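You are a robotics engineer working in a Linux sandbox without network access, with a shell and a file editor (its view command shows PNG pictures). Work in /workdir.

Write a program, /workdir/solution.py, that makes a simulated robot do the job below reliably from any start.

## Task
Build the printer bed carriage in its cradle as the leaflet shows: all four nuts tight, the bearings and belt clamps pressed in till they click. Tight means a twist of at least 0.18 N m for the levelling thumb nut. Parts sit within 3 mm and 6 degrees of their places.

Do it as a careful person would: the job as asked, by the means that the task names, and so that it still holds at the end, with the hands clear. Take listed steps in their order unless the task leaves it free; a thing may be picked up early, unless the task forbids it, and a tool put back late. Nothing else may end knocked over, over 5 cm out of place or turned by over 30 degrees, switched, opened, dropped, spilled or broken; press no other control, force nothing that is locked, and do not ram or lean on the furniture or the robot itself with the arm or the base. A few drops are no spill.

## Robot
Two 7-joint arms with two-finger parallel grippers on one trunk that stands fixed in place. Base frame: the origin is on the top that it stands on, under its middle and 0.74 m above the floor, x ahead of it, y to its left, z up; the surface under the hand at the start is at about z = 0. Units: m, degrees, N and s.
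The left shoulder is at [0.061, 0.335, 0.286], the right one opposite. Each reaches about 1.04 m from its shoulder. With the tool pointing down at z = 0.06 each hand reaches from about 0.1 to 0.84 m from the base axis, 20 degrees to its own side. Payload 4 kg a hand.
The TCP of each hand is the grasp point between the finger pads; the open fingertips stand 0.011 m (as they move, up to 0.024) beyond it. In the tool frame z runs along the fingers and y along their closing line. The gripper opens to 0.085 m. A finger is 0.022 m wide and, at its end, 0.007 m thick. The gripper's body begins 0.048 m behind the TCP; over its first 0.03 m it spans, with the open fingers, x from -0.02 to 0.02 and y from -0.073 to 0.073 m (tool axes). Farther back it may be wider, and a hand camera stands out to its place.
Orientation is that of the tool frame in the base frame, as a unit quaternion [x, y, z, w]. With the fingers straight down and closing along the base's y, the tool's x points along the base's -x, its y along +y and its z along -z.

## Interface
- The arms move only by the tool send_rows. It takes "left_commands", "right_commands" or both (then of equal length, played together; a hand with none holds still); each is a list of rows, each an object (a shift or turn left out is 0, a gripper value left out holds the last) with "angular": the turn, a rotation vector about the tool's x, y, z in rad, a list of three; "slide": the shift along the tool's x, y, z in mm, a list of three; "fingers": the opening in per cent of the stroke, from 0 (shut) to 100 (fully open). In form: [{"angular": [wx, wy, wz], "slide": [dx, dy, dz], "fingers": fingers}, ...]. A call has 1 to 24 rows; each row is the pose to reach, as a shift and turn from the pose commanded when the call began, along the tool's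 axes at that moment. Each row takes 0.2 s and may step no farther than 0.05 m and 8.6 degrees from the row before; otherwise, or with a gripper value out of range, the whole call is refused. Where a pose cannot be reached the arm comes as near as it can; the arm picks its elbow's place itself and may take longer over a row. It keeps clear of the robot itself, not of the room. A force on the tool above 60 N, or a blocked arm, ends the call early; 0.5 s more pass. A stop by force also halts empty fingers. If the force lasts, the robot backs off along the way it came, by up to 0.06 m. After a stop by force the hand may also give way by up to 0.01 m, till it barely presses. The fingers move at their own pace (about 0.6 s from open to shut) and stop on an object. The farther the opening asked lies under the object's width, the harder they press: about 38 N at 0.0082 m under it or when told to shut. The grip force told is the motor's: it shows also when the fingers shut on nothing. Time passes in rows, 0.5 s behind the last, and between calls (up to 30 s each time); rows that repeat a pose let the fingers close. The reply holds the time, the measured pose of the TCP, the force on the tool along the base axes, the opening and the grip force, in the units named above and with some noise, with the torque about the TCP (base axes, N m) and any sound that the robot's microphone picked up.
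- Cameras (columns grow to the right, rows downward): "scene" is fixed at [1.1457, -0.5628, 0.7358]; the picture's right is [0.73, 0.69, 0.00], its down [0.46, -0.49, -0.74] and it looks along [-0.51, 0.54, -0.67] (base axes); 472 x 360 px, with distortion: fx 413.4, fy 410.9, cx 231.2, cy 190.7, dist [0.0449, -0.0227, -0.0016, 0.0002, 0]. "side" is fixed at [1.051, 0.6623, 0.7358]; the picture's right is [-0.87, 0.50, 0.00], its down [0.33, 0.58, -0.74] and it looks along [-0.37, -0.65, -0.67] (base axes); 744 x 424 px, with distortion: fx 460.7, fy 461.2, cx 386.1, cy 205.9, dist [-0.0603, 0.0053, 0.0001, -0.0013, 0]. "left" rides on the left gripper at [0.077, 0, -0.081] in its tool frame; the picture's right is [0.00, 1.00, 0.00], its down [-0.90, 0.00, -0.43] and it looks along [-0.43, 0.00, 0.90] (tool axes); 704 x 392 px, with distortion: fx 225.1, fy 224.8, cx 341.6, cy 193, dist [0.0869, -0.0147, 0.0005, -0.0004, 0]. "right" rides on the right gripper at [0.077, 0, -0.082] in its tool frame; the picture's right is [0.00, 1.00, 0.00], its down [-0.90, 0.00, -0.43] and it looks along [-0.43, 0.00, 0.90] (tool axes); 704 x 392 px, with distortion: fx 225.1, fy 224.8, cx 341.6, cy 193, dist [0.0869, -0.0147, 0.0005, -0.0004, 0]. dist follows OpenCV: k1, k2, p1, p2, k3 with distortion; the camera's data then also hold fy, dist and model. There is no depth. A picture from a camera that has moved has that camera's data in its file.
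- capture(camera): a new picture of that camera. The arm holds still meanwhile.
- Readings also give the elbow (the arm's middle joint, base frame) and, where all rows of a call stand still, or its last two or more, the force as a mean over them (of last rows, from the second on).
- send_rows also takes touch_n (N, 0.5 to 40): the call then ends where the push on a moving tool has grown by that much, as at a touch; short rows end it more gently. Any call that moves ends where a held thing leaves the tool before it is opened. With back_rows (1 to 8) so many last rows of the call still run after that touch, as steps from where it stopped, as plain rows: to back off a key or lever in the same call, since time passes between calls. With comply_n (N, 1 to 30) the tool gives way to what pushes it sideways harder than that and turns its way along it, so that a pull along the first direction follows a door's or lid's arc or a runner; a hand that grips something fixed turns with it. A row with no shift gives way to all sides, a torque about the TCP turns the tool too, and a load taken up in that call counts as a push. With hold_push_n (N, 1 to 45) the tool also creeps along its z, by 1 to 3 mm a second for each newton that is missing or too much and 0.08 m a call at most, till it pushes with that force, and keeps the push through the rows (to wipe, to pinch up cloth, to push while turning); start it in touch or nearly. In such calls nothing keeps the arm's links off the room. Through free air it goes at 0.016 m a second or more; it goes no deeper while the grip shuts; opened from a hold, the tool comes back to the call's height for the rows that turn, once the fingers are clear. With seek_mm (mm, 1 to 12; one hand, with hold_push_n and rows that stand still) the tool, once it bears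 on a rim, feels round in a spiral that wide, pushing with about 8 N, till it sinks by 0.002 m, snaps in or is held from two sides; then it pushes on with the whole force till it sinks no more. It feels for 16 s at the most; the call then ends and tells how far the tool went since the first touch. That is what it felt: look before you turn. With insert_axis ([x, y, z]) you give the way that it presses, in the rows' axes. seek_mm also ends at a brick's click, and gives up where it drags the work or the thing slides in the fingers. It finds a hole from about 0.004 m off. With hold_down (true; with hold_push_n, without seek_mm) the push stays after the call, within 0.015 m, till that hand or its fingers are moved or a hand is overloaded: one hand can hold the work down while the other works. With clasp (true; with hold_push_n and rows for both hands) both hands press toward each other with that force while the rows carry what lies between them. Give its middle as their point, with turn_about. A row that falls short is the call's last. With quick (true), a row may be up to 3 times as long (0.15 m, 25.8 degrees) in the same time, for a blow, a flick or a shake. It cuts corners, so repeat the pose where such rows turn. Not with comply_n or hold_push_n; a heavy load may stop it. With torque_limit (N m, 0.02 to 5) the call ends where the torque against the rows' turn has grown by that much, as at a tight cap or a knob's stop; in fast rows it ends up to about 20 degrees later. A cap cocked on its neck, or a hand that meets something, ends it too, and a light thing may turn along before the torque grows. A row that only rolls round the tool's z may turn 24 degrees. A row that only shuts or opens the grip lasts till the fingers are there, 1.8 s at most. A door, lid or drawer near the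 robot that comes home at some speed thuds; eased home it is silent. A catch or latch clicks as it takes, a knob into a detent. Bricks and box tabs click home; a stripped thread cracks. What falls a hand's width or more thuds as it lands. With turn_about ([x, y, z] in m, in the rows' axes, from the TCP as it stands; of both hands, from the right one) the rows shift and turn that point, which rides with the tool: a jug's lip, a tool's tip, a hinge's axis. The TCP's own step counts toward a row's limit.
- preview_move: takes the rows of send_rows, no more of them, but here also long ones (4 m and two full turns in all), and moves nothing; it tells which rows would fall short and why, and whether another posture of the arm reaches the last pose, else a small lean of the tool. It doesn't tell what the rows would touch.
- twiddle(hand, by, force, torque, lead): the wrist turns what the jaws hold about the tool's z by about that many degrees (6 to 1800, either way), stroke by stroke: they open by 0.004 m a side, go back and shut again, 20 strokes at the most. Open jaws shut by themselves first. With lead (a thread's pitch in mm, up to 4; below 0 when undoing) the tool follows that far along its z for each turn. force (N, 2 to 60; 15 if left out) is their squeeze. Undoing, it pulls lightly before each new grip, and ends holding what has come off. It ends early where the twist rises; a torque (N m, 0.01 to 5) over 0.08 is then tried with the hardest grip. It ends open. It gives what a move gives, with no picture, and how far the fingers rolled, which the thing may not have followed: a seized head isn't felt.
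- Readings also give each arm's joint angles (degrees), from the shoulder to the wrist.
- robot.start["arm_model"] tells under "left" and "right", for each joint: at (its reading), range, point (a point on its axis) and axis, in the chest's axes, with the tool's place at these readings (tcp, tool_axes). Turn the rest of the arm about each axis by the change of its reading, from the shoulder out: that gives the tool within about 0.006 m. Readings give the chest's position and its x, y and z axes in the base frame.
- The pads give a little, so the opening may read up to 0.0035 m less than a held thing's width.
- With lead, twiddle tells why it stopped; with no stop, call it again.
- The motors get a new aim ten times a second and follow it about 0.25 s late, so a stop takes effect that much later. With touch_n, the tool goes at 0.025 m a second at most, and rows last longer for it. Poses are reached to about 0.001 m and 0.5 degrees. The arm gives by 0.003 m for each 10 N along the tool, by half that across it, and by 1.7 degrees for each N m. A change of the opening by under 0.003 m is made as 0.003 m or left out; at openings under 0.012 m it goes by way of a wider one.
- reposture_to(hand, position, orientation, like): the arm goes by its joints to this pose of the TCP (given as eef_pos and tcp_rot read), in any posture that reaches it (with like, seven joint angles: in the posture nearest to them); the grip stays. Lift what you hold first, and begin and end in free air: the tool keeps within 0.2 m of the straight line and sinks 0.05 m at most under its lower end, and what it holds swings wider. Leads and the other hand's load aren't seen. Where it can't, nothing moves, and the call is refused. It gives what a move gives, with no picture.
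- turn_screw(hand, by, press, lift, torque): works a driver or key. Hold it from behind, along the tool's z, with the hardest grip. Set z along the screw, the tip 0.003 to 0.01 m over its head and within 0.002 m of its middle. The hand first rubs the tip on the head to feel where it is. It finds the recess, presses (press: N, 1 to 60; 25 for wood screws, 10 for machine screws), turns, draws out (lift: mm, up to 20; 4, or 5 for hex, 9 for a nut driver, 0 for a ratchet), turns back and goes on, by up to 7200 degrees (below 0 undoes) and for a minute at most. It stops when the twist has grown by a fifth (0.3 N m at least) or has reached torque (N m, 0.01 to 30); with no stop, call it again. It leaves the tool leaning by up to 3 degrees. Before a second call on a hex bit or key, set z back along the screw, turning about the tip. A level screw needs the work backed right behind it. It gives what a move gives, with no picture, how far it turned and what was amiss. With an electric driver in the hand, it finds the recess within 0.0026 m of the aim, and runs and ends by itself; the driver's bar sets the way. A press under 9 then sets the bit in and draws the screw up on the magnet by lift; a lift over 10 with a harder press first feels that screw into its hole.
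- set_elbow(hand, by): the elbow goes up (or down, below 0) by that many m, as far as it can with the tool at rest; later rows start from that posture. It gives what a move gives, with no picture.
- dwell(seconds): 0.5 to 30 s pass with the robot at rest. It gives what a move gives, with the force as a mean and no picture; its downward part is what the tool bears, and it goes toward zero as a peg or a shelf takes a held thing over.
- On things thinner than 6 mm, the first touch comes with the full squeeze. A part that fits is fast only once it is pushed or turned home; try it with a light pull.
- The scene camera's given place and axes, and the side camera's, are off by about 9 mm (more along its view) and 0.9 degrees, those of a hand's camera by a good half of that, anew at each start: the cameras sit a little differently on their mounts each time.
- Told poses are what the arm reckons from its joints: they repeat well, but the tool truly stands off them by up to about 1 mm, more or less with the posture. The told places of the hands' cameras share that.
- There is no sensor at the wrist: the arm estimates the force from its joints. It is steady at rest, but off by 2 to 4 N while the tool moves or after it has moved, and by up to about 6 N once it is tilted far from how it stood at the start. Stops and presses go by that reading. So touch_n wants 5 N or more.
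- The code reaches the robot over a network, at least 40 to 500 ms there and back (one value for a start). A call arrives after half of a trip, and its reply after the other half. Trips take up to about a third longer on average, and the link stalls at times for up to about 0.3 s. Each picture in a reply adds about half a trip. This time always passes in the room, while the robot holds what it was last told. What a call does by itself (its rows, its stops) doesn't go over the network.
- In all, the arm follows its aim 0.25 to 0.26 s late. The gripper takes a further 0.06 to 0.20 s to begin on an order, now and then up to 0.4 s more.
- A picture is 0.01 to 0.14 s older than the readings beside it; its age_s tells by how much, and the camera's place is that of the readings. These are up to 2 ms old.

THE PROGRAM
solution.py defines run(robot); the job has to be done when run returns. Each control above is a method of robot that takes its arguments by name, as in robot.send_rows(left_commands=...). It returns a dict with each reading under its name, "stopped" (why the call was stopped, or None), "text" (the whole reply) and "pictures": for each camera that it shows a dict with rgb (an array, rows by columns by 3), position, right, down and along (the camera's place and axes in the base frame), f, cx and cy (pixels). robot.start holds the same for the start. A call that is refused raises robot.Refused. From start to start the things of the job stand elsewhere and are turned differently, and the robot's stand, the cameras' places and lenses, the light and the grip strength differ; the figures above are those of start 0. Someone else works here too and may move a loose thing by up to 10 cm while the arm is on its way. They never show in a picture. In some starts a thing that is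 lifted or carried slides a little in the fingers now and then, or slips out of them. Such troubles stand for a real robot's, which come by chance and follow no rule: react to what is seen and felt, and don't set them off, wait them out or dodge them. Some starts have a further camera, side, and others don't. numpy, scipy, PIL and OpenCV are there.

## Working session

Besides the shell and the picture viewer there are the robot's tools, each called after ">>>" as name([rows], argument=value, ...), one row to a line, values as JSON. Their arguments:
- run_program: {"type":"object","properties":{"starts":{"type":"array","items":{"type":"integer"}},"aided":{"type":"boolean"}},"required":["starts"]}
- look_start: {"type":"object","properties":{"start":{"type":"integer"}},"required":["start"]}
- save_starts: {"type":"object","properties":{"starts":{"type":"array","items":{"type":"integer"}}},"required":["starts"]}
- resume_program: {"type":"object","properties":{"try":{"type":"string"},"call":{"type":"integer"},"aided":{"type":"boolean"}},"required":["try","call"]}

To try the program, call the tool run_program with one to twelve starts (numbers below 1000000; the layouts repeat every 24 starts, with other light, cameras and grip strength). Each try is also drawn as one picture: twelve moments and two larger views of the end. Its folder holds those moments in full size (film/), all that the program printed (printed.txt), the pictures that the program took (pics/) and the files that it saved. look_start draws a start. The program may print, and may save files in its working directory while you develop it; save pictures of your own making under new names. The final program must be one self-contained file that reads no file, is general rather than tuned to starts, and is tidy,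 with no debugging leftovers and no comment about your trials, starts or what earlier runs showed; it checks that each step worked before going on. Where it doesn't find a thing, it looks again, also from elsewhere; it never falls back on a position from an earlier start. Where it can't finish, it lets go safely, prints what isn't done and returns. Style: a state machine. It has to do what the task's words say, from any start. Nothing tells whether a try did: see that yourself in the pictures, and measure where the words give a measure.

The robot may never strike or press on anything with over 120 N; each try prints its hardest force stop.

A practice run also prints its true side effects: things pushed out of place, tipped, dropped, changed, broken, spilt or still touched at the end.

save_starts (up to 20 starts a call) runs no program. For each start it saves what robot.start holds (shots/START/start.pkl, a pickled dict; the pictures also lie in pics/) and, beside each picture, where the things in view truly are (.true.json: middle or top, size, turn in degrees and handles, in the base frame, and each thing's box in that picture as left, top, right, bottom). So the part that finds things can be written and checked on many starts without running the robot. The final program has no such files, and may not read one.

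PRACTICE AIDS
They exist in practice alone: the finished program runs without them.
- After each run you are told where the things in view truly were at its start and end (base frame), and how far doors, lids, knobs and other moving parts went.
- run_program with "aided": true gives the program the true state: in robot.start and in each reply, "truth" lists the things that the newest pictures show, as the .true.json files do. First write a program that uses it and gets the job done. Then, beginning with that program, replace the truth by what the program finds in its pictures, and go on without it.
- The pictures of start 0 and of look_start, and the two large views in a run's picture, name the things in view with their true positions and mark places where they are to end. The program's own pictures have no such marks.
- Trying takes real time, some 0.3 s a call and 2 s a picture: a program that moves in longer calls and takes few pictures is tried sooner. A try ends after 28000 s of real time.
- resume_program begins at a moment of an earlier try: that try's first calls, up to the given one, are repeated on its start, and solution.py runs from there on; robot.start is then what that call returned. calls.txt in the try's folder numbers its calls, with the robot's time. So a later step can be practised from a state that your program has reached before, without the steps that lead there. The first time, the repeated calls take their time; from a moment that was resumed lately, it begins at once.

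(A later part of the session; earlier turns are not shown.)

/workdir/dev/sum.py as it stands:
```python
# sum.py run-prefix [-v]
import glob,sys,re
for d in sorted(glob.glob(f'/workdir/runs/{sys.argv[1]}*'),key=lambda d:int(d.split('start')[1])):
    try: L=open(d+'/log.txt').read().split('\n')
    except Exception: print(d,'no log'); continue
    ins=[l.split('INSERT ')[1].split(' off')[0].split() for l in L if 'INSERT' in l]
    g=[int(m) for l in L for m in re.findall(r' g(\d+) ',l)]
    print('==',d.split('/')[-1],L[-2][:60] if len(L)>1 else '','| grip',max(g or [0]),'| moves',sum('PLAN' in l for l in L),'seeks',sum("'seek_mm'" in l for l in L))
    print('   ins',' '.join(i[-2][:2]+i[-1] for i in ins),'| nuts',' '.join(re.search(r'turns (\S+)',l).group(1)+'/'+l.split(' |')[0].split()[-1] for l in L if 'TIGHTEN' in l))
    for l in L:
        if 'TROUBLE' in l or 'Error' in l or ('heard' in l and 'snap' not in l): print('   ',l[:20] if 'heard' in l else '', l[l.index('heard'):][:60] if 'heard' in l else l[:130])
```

>>> run_program(starts=[79,81,66,70,65,80,73,76,84,86,68,71], aided=true)

```text
start 79: the program ran to its end; ended at 2256 s after 1150 calls; force stops 0; side effects: none; picture: runs/027_start79/film.png
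truly, at the start (base frame, m): heated bed middle [0.331, -0.945, 0.017], turned 129.0 degrees; levelling spring middle [0.084, -0.903, 0.01], turned -117.0 degrees; levelling spring middle [0.061, -0.565, 0.01], turned 77.0 degrees; levelling spring middle [0.265, -0.744, 0.01], turned -19.0 degrees; levelling spring middle [0.173, -0.743, 0.01], turned 169.0 degrees; carriage plate middle [0.335, -0.323, 0.009], turned -99.0 degrees; levelling thumb nut middle [0.186, -0.375, 0.007], turned -93.0 degrees; levelling thumb nut middle [0.121, -0.219, 0.007], turned -25.0 degrees; levelling thumb nut middle [0.259, -0.153, 0.007], turned 145.0 degrees; levelling thumb nut middle [0.151, -0.104, 0.007], turned -162.0 degrees; linear bearing middle [0.292, -0.685, 0.017], turned 111.0 degrees; belt clamp middle [0.411, -0.572, 0.008], turned 1.0 degrees; linear bearing middle [0.165, -0.868, 0.008], turned -108.0 degrees; belt clamp middle [0.11, -0.47, 0.008], turned -84.0 degrees; leaflet middle [-0.09, -0.696, 0.133], turned 86.0 degrees; bearing rest middle [0.105, -0.795, 0.006], turned 90.0 degrees
truly, at the end (base frame, m): heated bed middle [0.289, -0.581, 0.027], turned 90.0 degrees; levelling spring middle [0.226, -0.496, 0.023], turned -161.0 degrees; levelling spring middle [0.352, -0.665, 0.023], turned -161.0 degrees; levelling spring middle [0.226, -0.666, 0.023], turned 82.0 degrees; carriage plate middle [0.29, -0.58, 0.042], turned -90.0 degrees; levelling thumb nut middle [0.352, -0.666, 0.043], turned -155.0 degrees; levelling thumb nut middle [0.226, -0.496, 0.043], turned -130.0 degrees; levelling thumb nut middle [0.352, -0.496, 0.043], turned 31.0 degrees; levelling thumb nut middle [0.226, -0.666, 0.043], turned 33.0 degrees; linear bearing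 middle [0.246, -0.581, 0.048], turned 90.0 degrees; belt clamp middle [0.29, -0.603, 0.047], turned -89.0 degrees; linear bearing middle [0.334, -0.58, 0.048], turned -90.0 degrees; belt clamp middle [0.289, -0.557, 0.047], turned -90.0 degrees
The bed carriage is built.

start 81: the program ran to its end; ended at 2505 s after 1295 calls; force stops 0; side effects: none; picture: runs/027_start81/film.png
truly, at the start (base frame, m): heated bed middle [0.783, -0.279, 0.017], turned 11.0 degrees; levelling spring middle [0.726, -0.131, 0.01], turned -30.0 degrees; levelling spring middle [0.575, -0.079, 0.01], turned 13.0 degrees; levelling spring middle [0.494, -0.008, 0.01], turned 163.0 degrees; levelling spring middle [0.493, 0.151, 0.01], turned -23.0 degrees; carriage plate middle [0.744, 0.405, 0.009], turned -81.0 degrees; levelling thumb nut middle [0.582, 0.226, 0.007], turned -171.0 degrees; levelling thumb nut middle [0.562, 0.003, 0.007], turned -155.0 degrees; levelling thumb nut middle [0.663, 0.551, 0.007], turned -91.0 degrees; levelling thumb nut middle [0.534, 0.344, 0.007], turned 169.0 degrees; linear bearing middle [0.877, -0.111, 0.008], turned -34.0 degrees; belt clamp middle [0.663, 0.211, 0.008], turned -45.0 degrees; linear bearing middle [0.522, 0.204, 0.008], turned 128.0 degrees; belt clamp middle [0.712, 0.26, 0.008], turned -108.0 degrees; leaflet middle [0.351, 0.0, 0.133], turned 91.0 degrees; bearing rest middle [0.555, -0.145, 0.006], turned 90.0 degrees
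truly, at the end (base frame, m): heated bed middle [0.74, 0.07, 0.027], turned -90.0 degrees; levelling spring middle [0.677, -0.015, 0.023], turned -60.0 degrees; levelling spring middle [0.678, 0.156, 0.023], turned -78.0 degrees; levelling spring middle [0.804, 0.154, 0.023], turned 117.0 degrees; levelling spring middle [0.802, -0.016, 0.023], turned -91.0 degrees; carriage plate middle [0.741, 0.07, 0.042], turned -90.0 degrees; levelling thumb nut middle [0.678, 0.155, 0.043], turned 147.0 degrees; levelling thumb nut middle [0.802, -0.016, 0.043], turned -51.0 degrees; levelling thumb nut middle [0.676, -0.015, 0.043], turned -97.0 degrees; levelling thumb nut middle [0.804, 0.154, 0.043], turned 66.0 degrees; linear bearing middle [0.785, 0.07, 0.048], turned -90.0 degrees; belt clamp middle [0.74, 0.047, 0.047], turned -90.0 degrees; linear bearing middle [0.697, 0.071, 0.048], turned -90.0 degrees; belt clamp middle [0.741, 0.093, 0.047], turned -90.0 degrees; small stock carton middle [0.31, 0.47, 0.045], turned 90.0 degrees; small stock carton middle [0.31, 0.71, 0.045], turned 87.0 degrees
The bed carriage is built.

start 66: the program ran to its end; ended at 3176 s after 1342 calls; force stops 0; side effects: none; picture: runs/027_start66/film.png
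truly, at the start (base frame, m): heated bed middle [0.726, -0.258, 0.017], turned -167.0 degrees; levelling spring middle [0.566, -0.322, 0.01], turned -110.0 degrees; levelling spring middle [0.569, -0.251, 0.01], turned 80.0 degrees; levelling spring middle [0.624, 0.047, 0.01], turned 97.0 degrees; levelling spring middle [0.521, 0.051, 0.01], turned 6.0 degrees; carriage plate middle [0.77, 0.286, 0.009], turned -149.0 degrees; levelling thumb nut middle [0.616, -0.001, 0.007], turned 112.0 degrees; levelling thumb nut middle [0.429, 0.306, 0.007], turned -177.0 degrees; levelling thumb nut middle [0.517, 0.268, 0.007], turned 96.0 degrees; levelling thumb nut middle [0.613, 0.517, 0.007], turned 6.0 degrees; linear bearing middle [0.55, 0.189, 0.008], turned -166.0 degrees; belt clamp middle [0.568, 0.305, 0.008], turned -43.0 degrees; linear bearing middle [0.543, -0.392, 0.008], turned 64.0 degrees; belt clamp middle [0.521, 0.105, 0.008], turned -172.0 degrees; leaflet middle [0.342, -0.008, 0.133], turned 88.0 degrees; bearing rest middle [0.555, -0.195, 0.006], turned 90.0 degrees
truly, at the end (base frame, m): heated bed middle [0.739, 0.02, 0.027], turned -90.0 degrees; levelling spring middle [0.803, 0.105, 0.023], turned -139.0 degrees; levelling spring middle [0.677, -0.066, 0.023], turned 50.0 degrees; levelling spring middle [0.677, 0.104, 0.023], turned 3.0 degrees; levelling spring middle [0.803, -0.066, 0.023], turned -95.0 degrees; carriage plate middle [0.74, 0.019, 0.042], turned -90.0 degrees; levelling thumb nut middle [0.802, -0.065, 0.043], turned 112.0 degrees; levelling thumb nut middle [0.802, 0.105, 0.043], turned -2.0 degrees; levelling thumb nut middle [0.676, 0.105, 0.043], turned -4.0 degrees; levelling thumb nut middle [0.676,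 -0.065, 0.043], turned -18.0 degrees; linear bearing middle [0.696, 0.019, 0.048], turned -90.0 degrees; belt clamp middle [0.74, 0.042, 0.047], turned 89.0 degrees; linear bearing middle [0.784, 0.019, 0.048], turned 90.0 degrees; belt clamp middle [0.74, -0.004, 0.047], turned -90.0 degrees; small stock carton middle [0.31, 0.66, 0.045], turned 87.0 degrees; small stock carton middle [0.31, 0.42, 0.045], turned 90.0 degrees
The bed carriage is built.

start 70: the program ran to its end; ended at 2412 s after 1105 calls; force stops 0; side effects: none; picture: runs/027_start70/film.png
truly, at the start (base frame, m): heated bed middle [0.711, -0.228, 0.017], turned 97.0 degrees; levelling spring middle [0.39, -0.013, 0.01], turned -36.0 degrees; levelling spring middle [0.532, -0.334, 0.01], turned -51.0 degrees; levelling spring middle [0.58, -0.307, 0.01], turned -62.0 degrees; levelling spring middle [0.389, 0.108, 0.01], turned 58.0 degrees; carriage plate middle [0.712, 0.354, 0.009], turned -85.0 degrees; levelling thumb nut middle [0.434, -0.016, 0.007], turned 87.0 degrees; levelling thumb nut middle [0.404, 0.342, 0.007], turned 58.0 degrees; levelling thumb nut middle [0.563, 0.196, 0.007], turned 40.0 degrees; levelling thumb nut middle [0.451, 0.127, 0.007], turned -177.0 degrees; linear bearing middle [0.58, -0.148, 0.008], turned -135.0 degrees; belt clamp middle [0.51, -0.026, 0.008], turned 35.0 degrees; linear bearing middle [0.382, -0.181, 0.012], turned 7.0 degrees; belt clamp middle [0.597, 0.4, 0.008], turned 5.0 degrees; leaflet middle [0.244, -0.005, 0.133], turned 89.0 degrees; bearing rest middle [0.436, -0.151, 0.006], turned 96.0 degrees
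truly, at the end (base frame, m): heated bed middle [0.64, 0.02, 0.027], turned 89.0 degrees; levelling spring middle [0.579, 0.106, 0.023], turned -126.0 degrees; levelling spring middle [0.702, -0.065, 0.023], turned -171.0 degrees; levelling spring middle [0.576, -0.064, 0.023], turned -121.0 degrees; levelling spring middle [0.704, 0.105, 0.023], turned -64.0 degrees; carriage plate middle [0.641, 0.02, 0.042], turned -91.0 degrees; levelling thumb nut middle [0.702, -0.066, 0.043], turned -14.0 degrees; levelling thumb nut middle [0.576, -0.064, 0.043], turned -14.0 degrees; levelling thumb nut middle [0.578, 0.106, 0.043], turned -89.0 degrees; levelling thumb nut middle [0.704, 0.104, 0.043], turned 110.0 degrees; linear bearing middle [0.597, 0.02, 0.048], turned -91.0 degrees; belt clamp middle [0.641, -0.003, 0.047], turned -91.0 degrees; linear bearing middle [0.685, 0.019, 0.048], turned 89.0 degrees; belt clamp middle [0.641, 0.043, 0.047], turned -91.0 degrees; small stock carton middle [0.21, 0.66, 0.045], turned 87.0 degrees; small stock carton middle [0.21, 0.42, 0.045], turned 90.0 degrees
The bed carriage is built.

start 65: the program ran to its end; ended at 2231 s after 1091 calls; force stops 0; side effects: none; picture: runs/027_start65/film.png
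truly, at the start (base frame, m): heated bed middle [0.71, -0.448, 0.017], turned 90.0 degrees; levelling spring middle [0.544, -0.372, 0.01], turned -158.0 degrees; levelling spring middle [0.586, -0.266, 0.01], turned 1.0 degrees; levelling spring middle [0.528, -0.205, 0.01], turned -91.0 degrees; levelling spring middle [0.309, -0.413, 0.01], turned 158.0 degrees; carriage plate middle [0.629, 0.175, 0.009], turned 12.0 degrees; levelling thumb nut middle [0.489, -0.032, 0.007], turned -72.0 degrees; levelling thumb nut middle [0.454, 0.025, 0.007], turned -36.0 degrees; levelling thumb nut middle [0.392, 0.124, 0.007], turned 133.0 degrees; levelling thumb nut middle [0.478, 0.225, 0.007], turned 32.0 degrees; linear bearing middle [0.778, -0.221, 0.008], turned 79.0 degrees; belt clamp middle [0.388, 0.044, 0.008], turned 170.0 degrees; linear bearing middle [0.447, -0.134, 0.008], turned 103.0 degrees; belt clamp middle [0.591, 0.313, 0.008], turned 14.0 degrees; bearing rest middle [0.455, -0.345, 0.006], turned 90.0 degrees; leaflet middle [0.243, -0.129, 0.133], turned 90.0 degrees
truly, at the end (base frame, m): heated bed middle [0.64, -0.13, 0.027], turned 89.0 degrees; levelling spring middle [0.577, -0.214, 0.023], turned 119.0 degrees; levelling spring middle [0.703, -0.216, 0.023], turned 178.0 degrees; levelling spring middle [0.579, -0.045, 0.023], turned 174.0 degrees; levelling spring middle [0.705, -0.045, 0.023], turned -27.0 degrees; carriage plate middle [0.641, -0.13, 0.042], turned 89.0 degrees; levelling thumb nut middle [0.702, -0.216, 0.043], turned -141.0 degrees; levelling thumb nut middle [0.578, -0.044, 0.043], turned -105.0 degrees; levelling thumb nut middle [0.576, -0.214, 0.043], turned 124.0 degrees; levelling thumb nut middle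 [0.704, -0.046, 0.043], turned 36.0 degrees; linear bearing middle [0.685, -0.131, 0.048], turned 89.0 degrees; belt clamp middle [0.64, -0.153, 0.047], turned 90.0 degrees; linear bearing middle [0.597, -0.13, 0.048], turned 89.0 degrees; belt clamp middle [0.641, -0.107, 0.047], turned 89.0 degrees; tapered face pane middle [0.518, 0.676, 0.08], turned 86.0 degrees; small stock carton middle [0.21, 0.51, 0.045], turned 87.0 degrees
The bed carriage is built.

start 80: the program ran to its end; ended at 2820 s after 1130 calls; force stops 0; side effects: none; picture: runs/027_start80/film.png
truly, at the start (base frame, m): heated bed middle [0.637, -0.24, 0.017], turned 20.0 degrees; levelling spring middle [0.688, -0.378, 0.01], turned -65.0 degrees; levelling spring middle [0.458, -0.101, 0.01], turned -175.0 degrees; levelling spring middle [0.491, -0.25, 0.01], turned -165.0 degrees; levelling spring middle [0.318, -0.26, 0.01], turned 100.0 degrees; carriage plate middle [0.618, 0.352, 0.009], turned 82.0 degrees; levelling thumb nut middle [0.407, 0.231, 0.007], turned -93.0 degrees; levelling thumb nut middle [0.524, -0.038, 0.007], turned 67.0 degrees; levelling thumb nut middle [0.516, 0.126, 0.007], turned 17.0 degrees; levelling thumb nut middle [0.506, 0.2, 0.007], turned -68.0 degrees; linear bearing middle [0.406, -0.243, 0.008], turned 138.0 degrees; belt clamp middle [0.4, 0.107, 0.008], turned 74.0 degrees; linear bearing middle [0.437, -0.005, 0.008], turned 110.0 degrees; belt clamp middle [0.753, 0.14, 0.008], turned -28.0 degrees; leaflet middle [0.25, 0.046, 0.133], turned 92.0 degrees; bearing rest middle [0.455, -0.195, 0.006], turned 90.0 degrees
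truly, at the end (base frame, m): heated bed middle [0.64, 0.02, 0.027], turned 90.0 degrees; levelling spring middle [0.702, -0.065, 0.023], turned -92.0 degrees; levelling spring middle [0.578, 0.106, 0.023], turned 97.0 degrees; levelling spring middle [0.576, -0.063, 0.023], turned 125.0 degrees; levelling spring middle [0.705, 0.105, 0.023], turned 11.0 degrees; carriage plate middle [0.64, 0.021, 0.042], turned 89.0 degrees; levelling thumb nut middle [0.576, -0.064, 0.043], turned -66.0 degrees; levelling thumb nut middle [0.702, -0.065, 0.043], turned 80.0 degrees; levelling thumb nut middle [0.578, 0.106, 0.043], turned -76.0 degrees; levelling thumb nut middle [0.704, 0.105, 0.043], turned 18.0 degrees; linear bearing middle [0.684, 0.02, 0.048], turned -91.0 degrees; belt clamp middle [0.64, 0.044, 0.047], turned 89.0 degrees; linear bearing middle [0.596, 0.021, 0.048], turned 89.0 degrees; belt clamp middle [0.64, -0.002, 0.047], turned -91.0 degrees; small stock carton middle [0.21, 0.66, 0.045], turned 87.0 degrees; small stock carton middle [0.21, 0.42, 0.045], turned 90.0 degrees
The bed carriage is built.

start 73: the program ran to its end; ended at 2622 s after 1214 calls; force stops 0; side effects: none; picture: runs/027_start73/film.png
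truly, at the start (base frame, m): heated bed middle [0.749, -0.397, 0.017], turned -1.0 degrees; levelling spring middle [0.525, -0.349, 0.01], turned 124.0 degrees; levelling spring middle [0.624, -0.308, 0.01], turned 102.0 degrees; levelling spring middle [0.449, -0.33, 0.01], turned 16.0 degrees; levelling spring middle [0.732, -0.532, 0.01], turned -65.0 degrees; carriage plate middle [0.819, 0.166, 0.009], turned 90.0 degrees; levelling thumb nut middle [0.604, -0.142, 0.007], turned 63.0 degrees; levelling thumb nut middle [0.689, 0.094, 0.007], turned -45.0 degrees; levelling thumb nut middle [0.56, -0.047, 0.007], turned 29.0 degrees; levelling thumb nut middle [0.691, 0.344, 0.007], turned 138.0 degrees; linear bearing middle [0.54, -0.119, 0.008], turned 161.0 degrees; belt clamp middle [0.47, -0.15, 0.008], turned 128.0 degrees; linear bearing middle [0.689, -0.142, 0.018], turned 142.0 degrees; belt clamp middle [0.676, 0.174, 0.008], turned -43.0 degrees; bearing rest middle [0.555, -0.295, 0.006], turned 90.0 degrees; leaflet middle [0.334, -0.075, 0.133], turned 90.0 degrees
truly, at the end (base frame, m): heated bed middle [0.739, -0.08, 0.027], turned 90.0 degrees; levelling spring middle [0.677, 0.005, 0.023], turned 34.0 degrees; levelling spring middle [0.676, -0.166, 0.023], turned 26.0 degrees; levelling spring middle [0.803, 0.005, 0.023], turned 80.0 degrees; levelling spring middle [0.803, -0.166, 0.023], turned -53.0 degrees; carriage plate middle [0.74, -0.08, 0.042], turned 90.0 degrees; levelling thumb nut middle [0.802, -0.165, 0.043], turned -7.0 degrees; levelling thumb nut middle [0.677, 0.005, 0.043], turned -67.0 degrees; levelling thumb nut middle [0.803, 0.005, 0.043], turned -113.0 degrees; levelling thumb nut middle [0.676, -0.165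, 0.043], turned 48.0 degrees; linear bearing middle [0.696, -0.08, 0.048], turned -90.0 degrees; belt clamp middle [0.74, -0.103, 0.047], turned 90.0 degrees; linear bearing middle [0.784, -0.08, 0.048], turned 90.0 degrees; belt clamp middle [0.74, -0.057, 0.047], turned 90.0 degrees; small stock carton middle [0.31, 0.56, 0.045], turned 87.0 degrees; small stock carton middle [0.31, 0.32, 0.045], turned 90.0 degrees
The bed carriage is built.

start 76: the program ran to its end; ended at 2618 s after 1165 calls; force stops 0; side effects: none; picture: runs/027_start76/film.png
truly, at the start (base frame, m): heated bed middle [0.782, -0.268, 0.017], turned 91.0 degrees; levelling spring middle [0.663, -0.302, 0.01], turned 173.0 degrees; levelling spring middle [0.646, -0.339, 0.01], turned 139.0 degrees; levelling spring middle [0.587, 0.04, 0.01], turned -173.0 degrees; levelling spring middle [0.561, 0.125, 0.01], turned -142.0 degrees; carriage plate middle [0.776, 0.22, 0.009], turned 73.0 degrees; levelling thumb nut middle [0.611, 0.291, 0.007], turned 121.0 degrees; levelling thumb nut middle [0.504, 0.213, 0.007], turned -160.0 degrees; levelling thumb nut middle [0.518, 0.049, 0.007], turned 111.0 degrees; levelling thumb nut middle [0.58, 0.229, 0.007], turned -164.0 degrees; linear bearing middle [0.554, -0.01, 0.008], turned 87.0 degrees; belt clamp middle [0.468, 0.353, 0.008], turned -130.0 degrees; linear bearing middle [0.538, -0.153, 0.008], turned -19.0 degrees; belt clamp middle [0.645, 0.181, 0.008], turned -157.0 degrees; leaflet middle [0.346, -0.073, 0.133], turned 87.0 degrees; bearing rest middle [0.555, -0.245, 0.006], turned 90.0 degrees
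truly, at the end (base frame, m): heated bed middle [0.74, -0.03, 0.027], turned 90.0 degrees; levelling spring middle [0.677, -0.116, 0.023], turned 86.0 degrees; levelling spring middle [0.804, -0.116, 0.023], turned 66.0 degrees; levelling spring middle [0.678, 0.056, 0.023], turned 96.0 degrees; levelling spring middle [0.804, 0.054, 0.023], turned -87.0 degrees; carriage plate middle [0.741, -0.031, 0.042], turned 89.0 degrees; levelling thumb nut middle [0.804, 0.054, 0.043], turned 79.0 degrees; levelling thumb nut middle [0.676, -0.115, 0.043], turned 144.0 degrees; levelling thumb nut middle [0.802, -0.116, 0.043], turned 129.0 degrees; levelling thumb nut middle [0.678, 0.055, 0.043], turned 96.0 degrees; linear bearing middle [0.697, -0.03, 0.048], turned 89.0 degrees; belt clamp middle [0.741, -0.008, 0.047], turned -90.0 degrees; linear bearing middle [0.785, -0.031, 0.048], turned -91.0 degrees; belt clamp middle [0.741, -0.054, 0.047], turned 90.0 degrees; small stock carton middle [0.31, 0.61, 0.045], turned 87.0 degrees; small stock carton middle [0.31, 0.37, 0.045], turned 90.0 degrees
The bed carriage is built.

start 84: the program ran to its end; ended at 2440 s after 1178 calls; force stops 0; side effects: none; picture: runs/027_start84/film.png
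truly, at the start (base frame, m): heated bed middle [0.746, -0.2, 0.017], turned 102.0 degrees; levelling spring middle [0.573, -0.002, 0.01], turned -172.0 degrees; levelling spring middle [0.742, -0.054, 0.01], turned 41.0 degrees; levelling spring middle [0.706, -0.36, 0.01], turned -116.0 degrees; levelling spring middle [0.564, -0.21, 0.01], turned -167.0 degrees; carriage plate middle [0.735, 0.473, 0.009], turned -96.0 degrees; levelling thumb nut middle [0.752, 0.316, 0.007], turned -80.0 degrees; levelling thumb nut middle [0.488, 0.301, 0.007], turned -163.0 degrees; levelling thumb nut middle [0.53, 0.501, 0.007], turned -85.0 degrees; levelling thumb nut middle [0.637, 0.305, 0.007], turned -130.0 degrees; linear bearing middle [0.566, 0.033, 0.008], turned -171.0 degrees; belt clamp middle [0.57, 0.199, 0.008], turned 27.0 degrees; linear bearing middle [0.639, 0.1, 0.018], turned 100.0 degrees; belt clamp middle [0.466, 0.428, 0.008], turned -71.0 degrees; bearing rest middle [0.505, -0.095, 0.006], turned 90.0 degrees; leaflet middle [0.312, 0.07, 0.133], turned 90.0 degrees
truly, at the end (base frame, m): heated bed middle [0.69, 0.12, 0.027], turned 89.0 degrees; levelling spring middle [0.628, 0.206, 0.023], turned 89.0 degrees; levelling spring middle [0.626, 0.036, 0.023], turned -5.0 degrees; carriage plate middle [0.69, 0.12, 0.042], turned -90.0 degrees; levelling thumb nut middle [0.752, 0.034, 0.043], turned -165.0 degrees; levelling thumb nut middle [0.754, 0.204, 0.043], turned 113.0 degrees; levelling thumb nut middle [0.626, 0.036, 0.043], turned 145.0 degrees; levelling thumb nut middle [0.628, 0.206, 0.043], turned 162.0 degrees; linear bearing middle [0.646, 0.121, 0.048], turned 90.0 degrees; belt clamp middle [0.69, 0.143, 0.047],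 turned 90.0 degrees; linear bearing middle [0.734, 0.12, 0.048], turned -90.0 degrees; belt clamp middle [0.69, 0.097, 0.047], turned -90.0 degrees; small stock carton middle [0.26, 0.52, 0.045], turned 90.0 degrees; small stock carton middle [0.26, 0.76, 0.045], turned 87.0 degrees
The bed carriage is built.

start 86: the program ran to its end; ended at 2763 s after 1245 calls; force stops 0; side effects: none; picture: runs/027_start86/film.png
truly, at the start (base frame, m): heated bed middle [0.705, -0.277, 0.017], turned -158.0 degrees; levelling spring middle [0.507, -0.319, 0.01], turned 69.0 degrees; levelling spring middle [0.526, -0.434, 0.01], turned 159.0 degrees; levelling spring middle [0.558, 0.072, 0.01], turned -149.0 degrees; levelling spring middle [0.602, -0.421, 0.01], turned -53.0 degrees; carriage plate middle [0.766, 0.293, 0.009], turned 176.0 degrees; levelling thumb nut middle [0.628, 0.161, 0.007], turned -118.0 degrees; levelling thumb nut middle [0.488, 0.194, 0.007], turned -157.0 degrees; levelling thumb nut middle [0.396, 0.241, 0.007], turned -164.0 degrees; levelling thumb nut middle [0.526, 0.122, 0.007], turned 12.0 degrees; linear bearing middle [0.499, -0.137, 0.008], turned 117.0 degrees; belt clamp middle [0.413, 0.294, 0.008], turned -89.0 degrees; linear bearing middle [0.611, -0.489, 0.008], turned 12.0 degrees; belt clamp middle [0.532, 0.262, 0.008], turned -137.0 degrees; leaflet middle [0.298, -0.078, 0.133], turned 89.0 degrees; small stock carton middle [0.26, 0.37, 0.045], turned 90.0 degrees
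truly, at the end (base frame, m): heated bed middle [0.69, -0.03, 0.027], turned -91.0 degrees; levelling spring middle [0.627, -0.114, 0.023], turned 87.0 degrees; levelling spring middle [0.755, 0.055, 0.023], turned -108.0 degrees; levelling spring middle [0.629, 0.055, 0.023], turned 177.0 degrees; levelling spring middle [0.752, -0.115, 0.023], turned -124.0 degrees; carriage plate middle [0.691, -0.03, 0.042], turned 89.0 degrees; levelling thumb nut middle [0.752, -0.115, 0.043], turned -151.0 degrees; levelling thumb nut middle [0.754, 0.055, 0.043], turned -103.0 degrees; levelling thumb nut middle [0.626, -0.114, 0.043], turned 174.0 degrees; levelling thumb nut middle [0.628, 0.056, 0.043], turned -53.0 degrees; linear bearing middle [0.647, -0.029, 0.048], turned 89.0 degrees; belt clamp middle [0.691, -0.053, 0.047], turned -91.0 degrees; linear bearing middle [0.735, -0.03, 0.048], turned 89.0 degrees; belt clamp middle [0.691, -0.007, 0.047], turned -91.0 degrees; small stock carton middle [0.26, 0.61, 0.045], turned 87.0 degrees; small stock carton middle [0.258, 0.373, 0.045], turned 90.0 degrees
The bed carriage is built.

start 68: the program ran to its end; ended at 2323 s after 1131 calls; force stops 0; side effects: none; picture: runs/027_start68/film.png
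truly, at the start (base frame, m): heated bed middle [0.678, -0.325, 0.017], turned 2.0 degrees; levelling spring middle [0.389, -0.269, 0.01], turned -177.0 degrees; levelling spring middle [0.735, -0.175, 0.01], turned 76.0 degrees; levelling spring middle [0.479, -0.004, 0.01], turned 61.0 degrees; levelling spring middle [0.432, 0.063, 0.01], turned 10.0 degrees; carriage plate middle [0.634, 0.209, 0.009], turned 94.0 degrees; levelling thumb nut middle [0.503, 0.311, 0.007], turned 163.0 degrees; levelling thumb nut middle [0.381, 0.154, 0.007], turned 178.0 degrees; levelling thumb nut middle [0.486, 0.11, 0.007], turned -87.0 degrees; levelling thumb nut middle [0.649, 0.368, 0.007], turned 85.0 degrees; linear bearing middle [0.537, -0.209, 0.008], turned 134.0 degrees; belt clamp middle [0.474, -0.162, 0.008], turned 1.0 degrees; linear bearing middle [0.437, -0.344, 0.008], turned -3.0 degrees; belt clamp middle [0.525, 0.015, 0.008], turned 19.0 degrees; bearing rest middle [0.455, -0.245, 0.006], turned 90.0 degrees; leaflet middle [0.241, 0.002, 0.133], turned 88.0 degrees
truly, at the end (base frame, m): heated bed middle [0.64, -0.03, 0.027], turned -91.0 degrees; levelling spring middle [0.704, 0.055, 0.023], turned 123.0 degrees; levelling spring middle [0.702, -0.115, 0.023], turned 21.0 degrees; levelling spring middle [0.578, 0.056, 0.023], turned 4.0 degrees; levelling spring middle [0.577, -0.114, 0.023], turned -69.0 degrees; carriage plate middle [0.64, -0.03, 0.042], turned 89.0 degrees; levelling thumb nut middle [0.576, -0.115, 0.043], turned 55.0 degrees; levelling thumb nut middle [0.578, 0.055, 0.043], turned 56.0 degrees; levelling thumb nut middle [0.702, -0.116, 0.043], turned -150.0 degrees; levelling thumb nut middle [0.704, 0.054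, 0.043], turned -8.0 degrees; linear bearing middle [0.596, -0.029, 0.048], turned -91.0 degrees; belt clamp middle [0.641, -0.007, 0.047], turned 89.0 degrees; linear bearing middle [0.684, -0.031, 0.048], turned -91.0 degrees; belt clamp middle [0.64, -0.053, 0.047], turned 89.0 degrees; small stock carton middle [0.21, 0.61, 0.045], turned 87.0 degrees; tapered face pane middle [0.518, 0.776, 0.08], turned 86.0 degrees
The bed carriage is built.

start 71: the program ran to its end; ended at 2448 s after 1180 calls; force stops 0; side effects: none; picture: runs/027_start71/film.png
truly, at the start (base frame, m): heated bed middle [0.702, -0.28, 0.017], turned 18.0 degrees; levelling spring middle [0.635, -0.486, 0.01], turned 61.0 degrees; levelling spring middle [0.53, -0.247, 0.01], turned -26.0 degrees; levelling spring middle [0.756, 0.078, 0.01], turned 175.0 degrees; levelling spring middle [0.531, -0.166, 0.01], turned 171.0 degrees; carriage plate middle [0.701, 0.286, 0.009], turned 104.0 degrees; levelling thumb nut middle [0.465, 0.345, 0.007], turned -123.0 degrees; levelling thumb nut middle [0.516, 0.127, 0.007], turned 91.0 degrees; levelling thumb nut middle [0.494, 0.054, 0.007], turned 22.0 degrees; levelling thumb nut middle [0.392, 0.193, 0.007], turned -62.0 degrees; linear bearing middle [0.454, -0.064, 0.008], turned -117.0 degrees; belt clamp middle [0.654, 0.105, 0.008], turned -60.0 degrees; linear bearing middle [0.538, -0.3, 0.008], turned 20.0 degrees; belt clamp middle [0.529, -0.05, 0.008], turned 10.0 degrees; leaflet middle [0.289, -0.122, 0.133], turned 86.0 degrees; bearing rest middle [0.455, -0.245, 0.006], turned 90.0 degrees
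truly, at the end (base frame, m): heated bed middle [0.64, -0.03, 0.027], turned 90.0 degrees; levelling spring middle [0.704, 0.054, 0.023], turned 37.0 degrees; levelling spring middle [0.702, -0.115, 0.023], turned -24.0 degrees; levelling spring middle [0.577, 0.054, 0.023], turned 69.0 degrees; levelling spring middle [0.576, -0.114, 0.023], turned -127.0 degrees; carriage plate middle [0.64, -0.031, 0.042], turned 90.0 degrees; levelling thumb nut middle [0.703, 0.054, 0.043], turned 122.0 degrees; levelling thumb nut middle [0.702, -0.116, 0.043], turned 24.0 degrees; levelling thumb nut middle [0.577, 0.055, 0.043], turned -77.0 degrees; levelling thumb nut middle [0.576, -0.115, 0.043], turned -95.0 degrees; linear bearing middle [0.596, -0.03, 0.048], turned -90.0 degrees; belt clamp middle [0.64, -0.008, 0.047], turned 90.0 degrees; linear bearing middle [0.684, -0.031, 0.048], turned 90.0 degrees; belt clamp middle [0.64, -0.054, 0.047], turned 90.0 degrees; small stock carton middle [0.21, 0.61, 0.045], turned 87.0 degrees; tapered face pane middle [0.518, 0.776, 0.08], turned 86.0 degrees
The bed carriage is built.
```

```bash
cd /workdir && python3 dev/sum.py 027; grep -h INSPECT runs/027_*/log.txt | awk '{print}' | sed 's/^\[[^]]*\] INSPECT //' | cut -c1-70 | awk '{print}' | sort | awk '{k=$1" "$2; print}' | grep -c . ; grep -H INSPECT runs/027_*/log.txt | grep -E ' L0|False' | cut -c1-220
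```

```text
== 027_start65 [1091 2231s] END rss 255 cpu 48 | grip 34 | moves 17 seeks 0
   ins be0.0 sp-0.0 sp-0.6 sp-0.1 sp-0.0 pl1.1 nu0.3 nu0.1 nu0.3 nu0.0 be-0.2 be-0.1 cl1.1 cl1.0 | nuts 7.2/31 7.2/32 7.2/26 7.2/25
     [267 510s] TROUBLE the carriage plate is not where it should be
== 027_start66 [1342 3175s] END rss 255 cpu 68 | grip 39 | moves 21 seeks 2
   ins be-0.1 sp-0.3 sp-0.4 sp-0.2 sp-0.1 pl0.4 nu0.3 nu0.1 nu0.3 nu-0.2 be-0.0 be3.3 cl1.0 cl1.4 | nuts 7.2/36 7.2/52 7.2/37 7.2/40
     [69 167s] TROUBLE the right arm did not arrive: stopped in row 7 (right hand): the held thing left the tool; the commanded pose is
     [107 260s] TROUBLE the right arm did not arrive: stopped in row 8 (right hand): the held thing left the tool; the commanded pose i
     [1095 2632s] TROUBLE the right arm did not arrive: stopped in row 7 (right hand): the held thing left the tool; the commanded pose
== 027_start68 [1131 2323s] END rss 230 cpu 49 | grip 35 | moves 19 seeks 0
   ins be0.1 sp-0.3 sp0.1 sp0.0 sp-0.0 pl0.8 nu0.1 nu0.1 nu-0.3 nu0.2 be-0.0 be-0.0 cl1.2 cl1.4 | nuts 7.2/40 7.2/25 7.2/24 7.2/30
     [278 525s] TROUBLE the carriage plate is not where it should be
== 027_start70 [1105 2412s] END rss 256 cpu 50 | grip 37 | moves 17 seeks 0
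   ins be-0.1 sp-0.1 sp0.1 sp-0.1 sp-0.0 pl0.9 nu0.2 nu0.4 nu0.3 nu0.2 be-0.1 be-0.4 cl1.1 cl1.3 | nuts 7.2/27 7.2/36 7.2/30 7.2/32
     [100 211s] TROUBLE the levelling spring is not where it should be
== 027_start71 [1180 2448s] END rss 239 cpu 58 | grip 39 | moves 20 seeks 3
   ins be0.4 sp-0.4 sp-0.1 sp0.1 sp-0.1 pl0.9 nu-0.0 nu0.1 nu0.1 nu0.2 be-0.3 be-0.0 cl1.9 cl1.1 | nuts 7.2/33 7.2/41 7.2/49 7.2/44
     [69 142s] TROUBLE the right arm did not arrive: stopped in row 4 (right hand): the held thing left the tool; the commanded pose is
     [919 1990s] TROUBLE the right arm did not arrive: stopped in row 18 (right hand): the held thing left the tool; the commanded pose
== 027_start73 [1214 2622s] END rss 241 cpu 43 | grip 28 | moves 18 seeks 1
   ins be-0.3 sp0.2 sp-0.0 sp-0.1 sp0.0 pl1.5 nu0.0 nu0.2 nu0.7 nu0.2 be0.0 be0.1 cl3.2 cl0.5 | nuts 7.2/32 7.2/30 7.2/12 7.2/28
== 027_start76 [1165 2618s] END rss 255 cpu 43 | grip 33 | moves 17 seeks 0
   ins be0.2 sp0.1 sp0.1 sp0.2 sp-0.1 pl0.3 nu-0.2 nu0.3 nu0.1 nu0.1 be-0.0 be2.0 cl1.2 cl1.3 | nuts 7.2/32 7.2/27 7.2/31 7.2/24
== 027_start79 [1150 2256s] END rss 201 cpu 42 | grip 41 | moves 22 seeks 1
   ins be0.1 sp-0.0 sp-0.1 sp0.3 sp0.0 pl0.5 nu0.1 nu0.4 nu0.5 nu0.1 be0.1 be1.6 cl3.2 cl1.5 | nuts 7.2/29 7.2/34 7.2/38 7.2/32
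     [933 1888s] TROUBLE the right arm did not arrive: stopped in row 18 (right hand): the held thing left the tool; the commanded pose
== 027_start80 [1130 2820s] END rss 237 cpu 56 | grip 40 | moves 18 seeks 0
   ins be-0.1 sp0.1 sp-0.1 sp-0.1 sp-0.2 pl0.4 nu0.2 nu-0.0 nu0.1 nu0.0 be-0.1 be-0.2 cl1.0 cl1.2 | nuts 7.2/32 7.2/31 7.2/28 7.2/43
     [151 366s] TROUBLE the levelling spring is not where it should be
     [940 2392s] TROUBLE the fingers missed the belt clamp
== 027_start81 [1295 2505s] END rss 269 cpu 63 | grip 38 | moves 21 seeks 1
   ins be-0.0 sp-0.3 sp0.1 sp-0.1 sp0.0 pl0.7 nu0.0 nu0.3 nu0.2 nu0.3 be2.3 be0.2 cl1.1 cl1.1 | nuts 7.2/34 7.2/32 7.2/34 7.2/33
     [71 140s] TROUBLE the right arm did not arrive: stopped in row 8 (right hand): the held thing left the tool; the commanded pose is
     [830 1654s] TROUBLE the left arm did not arrive: stopped in row 8 (left hand): the held thing left the tool; the commanded pose is
== 027_start84 [1178 2440s] END rss 256 cpu 52 | grip 30 | moves 20 seeks 0
   ins be0.1 sp0.1 sp0.0 sp0.1 sp1.0 pl0.6 nu0.5 nu0.2 nu0.2 nu-0.2 be-0.2 be-0.0 cl1.1 cl1.3 | nuts 7.2/31 7.2/23 7.2/31 7.2/25
     [985 2068s] TROUBLE the right arm did not arrive: it fell short
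== 027_start86 [1245 2762s] END rss 242 cpu 57 | grip 35 | moves 19 seeks 0
   ins be0.0 sp-0.3 sp-0.1 sp-0.2 sp-0.1 pl0.8 nu-0.0 nu0.2 nu0.0 nu-0.1 be-0.7 be-0.1 cl1.1 cl1.3 | nuts 7.2/36 7.2/41 7.2/41 7.2/42
     [118 254s] TROUBLE the levelling spring slipped out of the fingers
     [1017 2295s] TROUBLE the belt clamp is not where it should be
158
runs/027_start65/log.txt:[101 201s] INSPECT levelling spring 0.77 0.13 0.93 0.92 0.84 L0.84 tilt 0 level True mid [ 586.67 -266.13   10.  ] truth ([0.586, -0.266, 0.01], 1.0, 0)
runs/027_start65/log.txt:[145 284s] INSPECT levelling spring 0.71 0.71 0.82 L0.82 tilt 0 level True mid [ 528.41 -204.14   10.  ] truth ([0.528, -0.205, 0.01], -91.0, 0)
runs/027_start65/log.txt:[193 387s] INSPECT levelling spring 0.73 0.73 0.91 0.83 L0.83 tilt 0 level True mid [ 544.43 -371.97   10.  ] truth ([0.544, -0.372, 0.01], -158.0, 0)
runs/027_start66/log.txt:[180 436s] INSPECT levelling spring 0.74 0.75 0.94 0.84 L0.83 tilt 0 level True mid [624.68  47.2   10.  ] truth ([0.624, 0.047, 0.01], 97.0, 0)
runs/027_start66/log.txt:[228 545s] INSPECT levelling spring 0.68 0.67 0.88 0.34 0.79 L0.81 tilt 0 level True mid [ 568.41 -251.08   10.  ] truth ([0.569, -0.251, 0.01], 80.0, 0)
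runs/027_start66/log.txt:[279 659s] INSPECT levelling spring 0.77 0.85 L0.84 tilt 0 level True mid [521.43  50.77  10.  ] truth ([0.521, 0.051, 0.01], 6.0, 0)
runs/027_start66/log.txt:[331 783s] INSPECT levelling spring 0.68 0.68 0.80 L0.81 tilt 0 level True mid [ 566.04 -321.7    10.  ] truth ([0.566, -0.322, 0.01], -110.0, 0)
runs/027_start68/log.txt:[104 204s] INSPECT levelling spring 0.73 0.72 0.82 L0.82 tilt 0 level True mid [ 735.35 -174.82   10.  ] truth ([0.735, -0.175, 0.01], 76.0, 0)
runs/027_start68/log.txt:[150 288s] INSPECT levelling spring 0.73 0.73 0.06 0.92 0.06 0.83 L0.83 tilt 0 level True mid [479.19  -3.8   10.  ] truth ([0.479, -0.004, 0.01], 61.0, 0)
runs/027_start68/log.txt:[201 386s] INSPECT levelling spring 0.77 0.85 L0.84 tilt 0 level True mid [431.59  64.3   10.  ] truth ([0.432, 0.063, 0.01], 10.0, 0)
runs/027_start68/log.txt:[972 2045s] INSPECT belt clamp 0.76 0.84 L0.85 tilt 90 level True mid [525.82  15.82   8.  ] truth ([0.525, 0.015, 0.008], 19.0, 90)
runs/027_start70/log.txt:[100 211s] INSPECT levelling spring 0.75 0.87 0.00 L0.00 tilt 0 level True mid [ 579.99 -306.64   10.  ] truth ([0.515, -0.326, 0.01], -52.0, 0)
runs/027_start70/log.txt:[181 396s] INSPECT levelling spring 0.74 0.74 0.92 0.82 L0.83 tilt 0 level True mid [ 647.55 -272.17   10.  ] truth ([0.648, -0.273, 0.01], -62.0, 0)
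runs/027_start70/log.txt:[224 480s] INSPECT levelling spring 0.73 0.73 0.83 L0.83 tilt 0 level True mid [ 514.86 -325.45   10.  ] truth ([0.515, -0.326, 0.01], -52.0, 0)
runs/027_start70/log.txt:[880 1968s] INSPECT linear bearing 0.76 tilt 11 level False mid [ 381.15 -180.37   11.85] truth ([0.382, -0.181, 0.012], 7.0, 12)
runs/027_start71/log.txt:[139 278s] INSPECT levelling spring 0.65 0.64 0.76 L0.77 tilt 0 level True mid [755.85  78.55  10.  ] truth ([0.756, 0.078, 0.01], 175.0, 0)
runs/027_start71/log.txt:[184 367s] INSPECT levelling spring 0.72 0.73 0.90 0.15 0.82 L0.81 tilt 0 level True mid [ 531.81 -165.61   10.  ] truth ([0.531, -0.166, 0.01], 171.0, 0)
runs/027_start71/log.txt:[231 453s] INSPECT levelling spring 0.71 0.71 0.27 0.18 0.22 0.82 L0.82 tilt 0 level True mid [ 530.48 -247.06   10.  ] truth ([0.53, -0.247, 0.01], -26.0, 0)
runs/027_start71/log.txt:[275 537s] INSPECT levelling spring 0.74 0.74 0.81 L0.82 tilt 0 level True mid [ 635.08 -486.15   10.  ] truth ([0.635, -0.486, 0.01], 61.0, 0)
runs/027_start73/log.txt:[142 299s] INSPECT levelling spring 0.66 0.66 0.92 0.31 0.94 0.25 0.80 L0.81 tilt 0 level True mid [ 624.05 -307.71   10.  ] truth ([0.624, -0.308, 0.01], 102.0, 0)
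runs/027_start73/log.txt:[188 390s] INSPECT levelling spring 0.76 0.93 0.17 0.34 0.85 L0.85 tilt 0 level True mid [ 525.38 -348.58   10.  ] truth ([0.525, -0.349, 0.01], 124.0, 0)
runs/027_start73/log.txt:[238 490s] INSPECT levelling spring 0.69 0.69 0.78 L0.78 tilt 0 level True mid [ 732.38 -531.59   10.  ] truth ([0.732, -0.532, 0.01], -65.0, 0)
runs/027_start76/log.txt:[94 217s] INSPECT levelling spring 0.68 0.68 0.81 0.34 0.79 L0.78 tilt 0 level True mid [ 662.84 -301.85   10.  ] truth ([0.663, -0.302, 0.01], 173.0, 0)
runs/027_start76/log.txt:[141 323s] INSPECT levelling spring 0.61 0.60 0.92 0.10 0.76 L0.77 tilt 0 level True mid [587.43  40.67  10.  ] truth ([0.587, 0.04, 0.01], -173.0, 0)
runs/027_start76/log.txt:[180 413s] INSPECT levelling spring 0.69 0.69 0.33 0.80 L0.80 tilt 0 level True mid [ 645.56 -339.08   10.  ] truth ([0.646, -0.339, 0.01], 139.0, 0)
runs/027_start76/log.txt:[227 520s] INSPECT levelling spring 0.64 0.64 0.77 L0.78 tilt 0 level True mid [561.29 124.99  10.  ] truth ([0.561, 0.125, 0.01], -142.0, 0)
runs/027_start79/log.txt:[124 241s] INSPECT levelling spring 0.66 0.66 0.90 0.80 L0.80 tilt 0 level True mid [ 264.87 -744.24   10.  ] truth ([0.265, -0.744, 0.01], -19.0, 0)
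runs/027_start79/log.txt:[200 378s] INSPECT levelling spring 0.68 0.68 0.24 0.90 0.81 L0.82 tilt 0 level True mid [ 173.22 -742.45   10.  ] truth ([0.173, -0.743, 0.01], 169.0, 0)
runs/027_start79/log.txt:[243 454s] INSPECT levelling spring 0.68 0.68 0.80 L0.79 tilt 0 level True mid [  84.23 -902.36   10.  ] truth ([0.084, -0.903, 0.01], -117.0, 0)
runs/027_start80/log.txt:[98 236s] INSPECT levelling spring 0.71 0.73 0.92 0.82 L0.82 tilt 0 level True mid [ 457.91 -101.15   10.  ] truth ([0.458, -0.101, 0.01], -175.0, 0)
runs/027_start80/log.txt:[151 366s] INSPECT levelling spring 0.92 0.88 0.26 0.90 0.00 L0.00 tilt 0 level True mid [ 490.7  -248.99   10.  ] truth ([0.43, -0.292, 0.01], -161.0, 0)
runs/027_start80/log.txt:[189 477s] INSPECT levelling spring 0.72 0.72 0.90 0.82 L0.82 tilt 0 level True mid [ 429.78 -292.1    10.  ] truth ([0.43, -0.292, 0.01], -161.0, 0)
runs/027_start80/log.txt:[233 576s] INSPECT levelling spring 0.70 0.70 0.81 L0.82 tilt 0 level True mid [ 687.98 -377.26   10.  ] truth ([0.688, -0.378, 0.01], -65.0, 0)
runs/027_start81/log.txt:[141 278s] INSPECT levelling spring 0.64 0.64 0.30 0.25 0.25 0.93 0.75 L0.76 tilt 0 level True mid [ 725.57 -130.3    10.  ] truth ([0.726, -0.131, 0.01], -30.0, 0)
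runs/027_start81/log.txt:[185 355s] INSPECT levelling spring 0.68 0.68 0.13 0.94 0.19 0.13 0.10 0.79 L0.80 tilt 0 level True mid [574.89 -78.18  10.  ] truth ([0.575, -0.079, 0.01], 13.0, 0)
runs/027_start81/log.txt:[238 463s] INSPECT levelling spring 0.76 0.16 0.40 0.39 0.15 0.07 0.83 L0.82 tilt 0 level True mid [494.09  -6.74  10.  ] truth ([0.494, -0.008, 0.01], 163.0, 0)
runs/027_start81/log.txt:[284 555s] INSPECT levelling spring 0.76 0.17 0.21 0.24 0.11 0.84 L0.85 tilt 0 level True mid [492.57 151.25  10.  ] truth ([0.493, 0.151, 0.01], -23.0, 0)
runs/027_start84/log.txt:[145 281s] INSPECT levelling spring 0.53 0.49 0.13 0.12 0.09 0.92 0.24 0.70 0.64 L0.67 tilt 0 level True mid [743.3  -54.25  10.  ] truth ([0.742, -0.054, 0.01], 41.0, 0)
runs/027_start84/log.txt:[192 364s] INSPECT levelling spring 0.53 0.53 0.22 0.06 0.16 0.21 0.68 0.70 L0.71 tilt 0 level True mid [573.97  -1.72  10.  ] truth ([0.573, -0.002, 0.01], -172.0, 0)
runs/027_start84/log.txt:[241 469s] INSPECT levelling spring 0.50 0.48 0.00 0.15 0.30 0.68 L0.68 tilt 0 level True mid [ 564.85 -209.71   10.  ] truth ([0.564, -0.21, 0.01], -167.0, 0)
runs/027_start84/log.txt:[288 571s] INSPECT levelling spring 0.46 0.45 0.38 0.46 L0.65 tilt 2 level True mid [ 706.58 -360.55   10.02] truth ([0.706, -0.36, 0.01], -116.0, 0)
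runs/027_start86/log.txt:[104 234s] INSPECT levelling spring 0.68 0.68 0.11 0.08 0.14 0.80 L0.81 tilt 0 level True mid [558.62  73.05  10.  ] truth ([0.558, 0.072, 0.01], -149.0, 0)
runs/027_start86/log.txt:[156 348s] INSPECT levelling spring 0.69 0.69 0.50 0.83 0.26 0.80 L0.81 tilt 0 level True mid [ 506.74 -319.15   10.  ] truth ([0.507, -0.319, 0.01], 69.0, 0)
runs/027_start86/log.txt:[204 454s] INSPECT levelling spring 0.68 0.68 0.11 0.11 0.13 0.81 L0.80 tilt 0 level True mid [558.35  72.48  10.  ] truth ([0.558, 0.072, 0.01], -143.0, 0)
runs/027_start86/log.txt:[251 556s] INSPECT levelling spring 0.61 0.61 0.93 0.77 L0.76 tilt 0 level True mid [ 601.51 -421.04   10.  ] truth ([0.602, -0.421, 0.01], -53.0, 0)
runs/027_start86/log.txt:[299 652s] INSPECT levelling spring 0.70 0.70 0.80 L0.82 tilt 0 level True mid [ 522.99 -435.41   10.  ] truth ([0.523, -0.436, 0.01], 161.0, 0)
runs/027_start86/log.txt:[1017 2295s] INSPECT belt clamp 0.93 0.87 0.00 L0.28 tilt 90 level True mid [532.53 262.05   8.  ] truth ([0.448, 0.209, 0.008], -149.0, 90)
```

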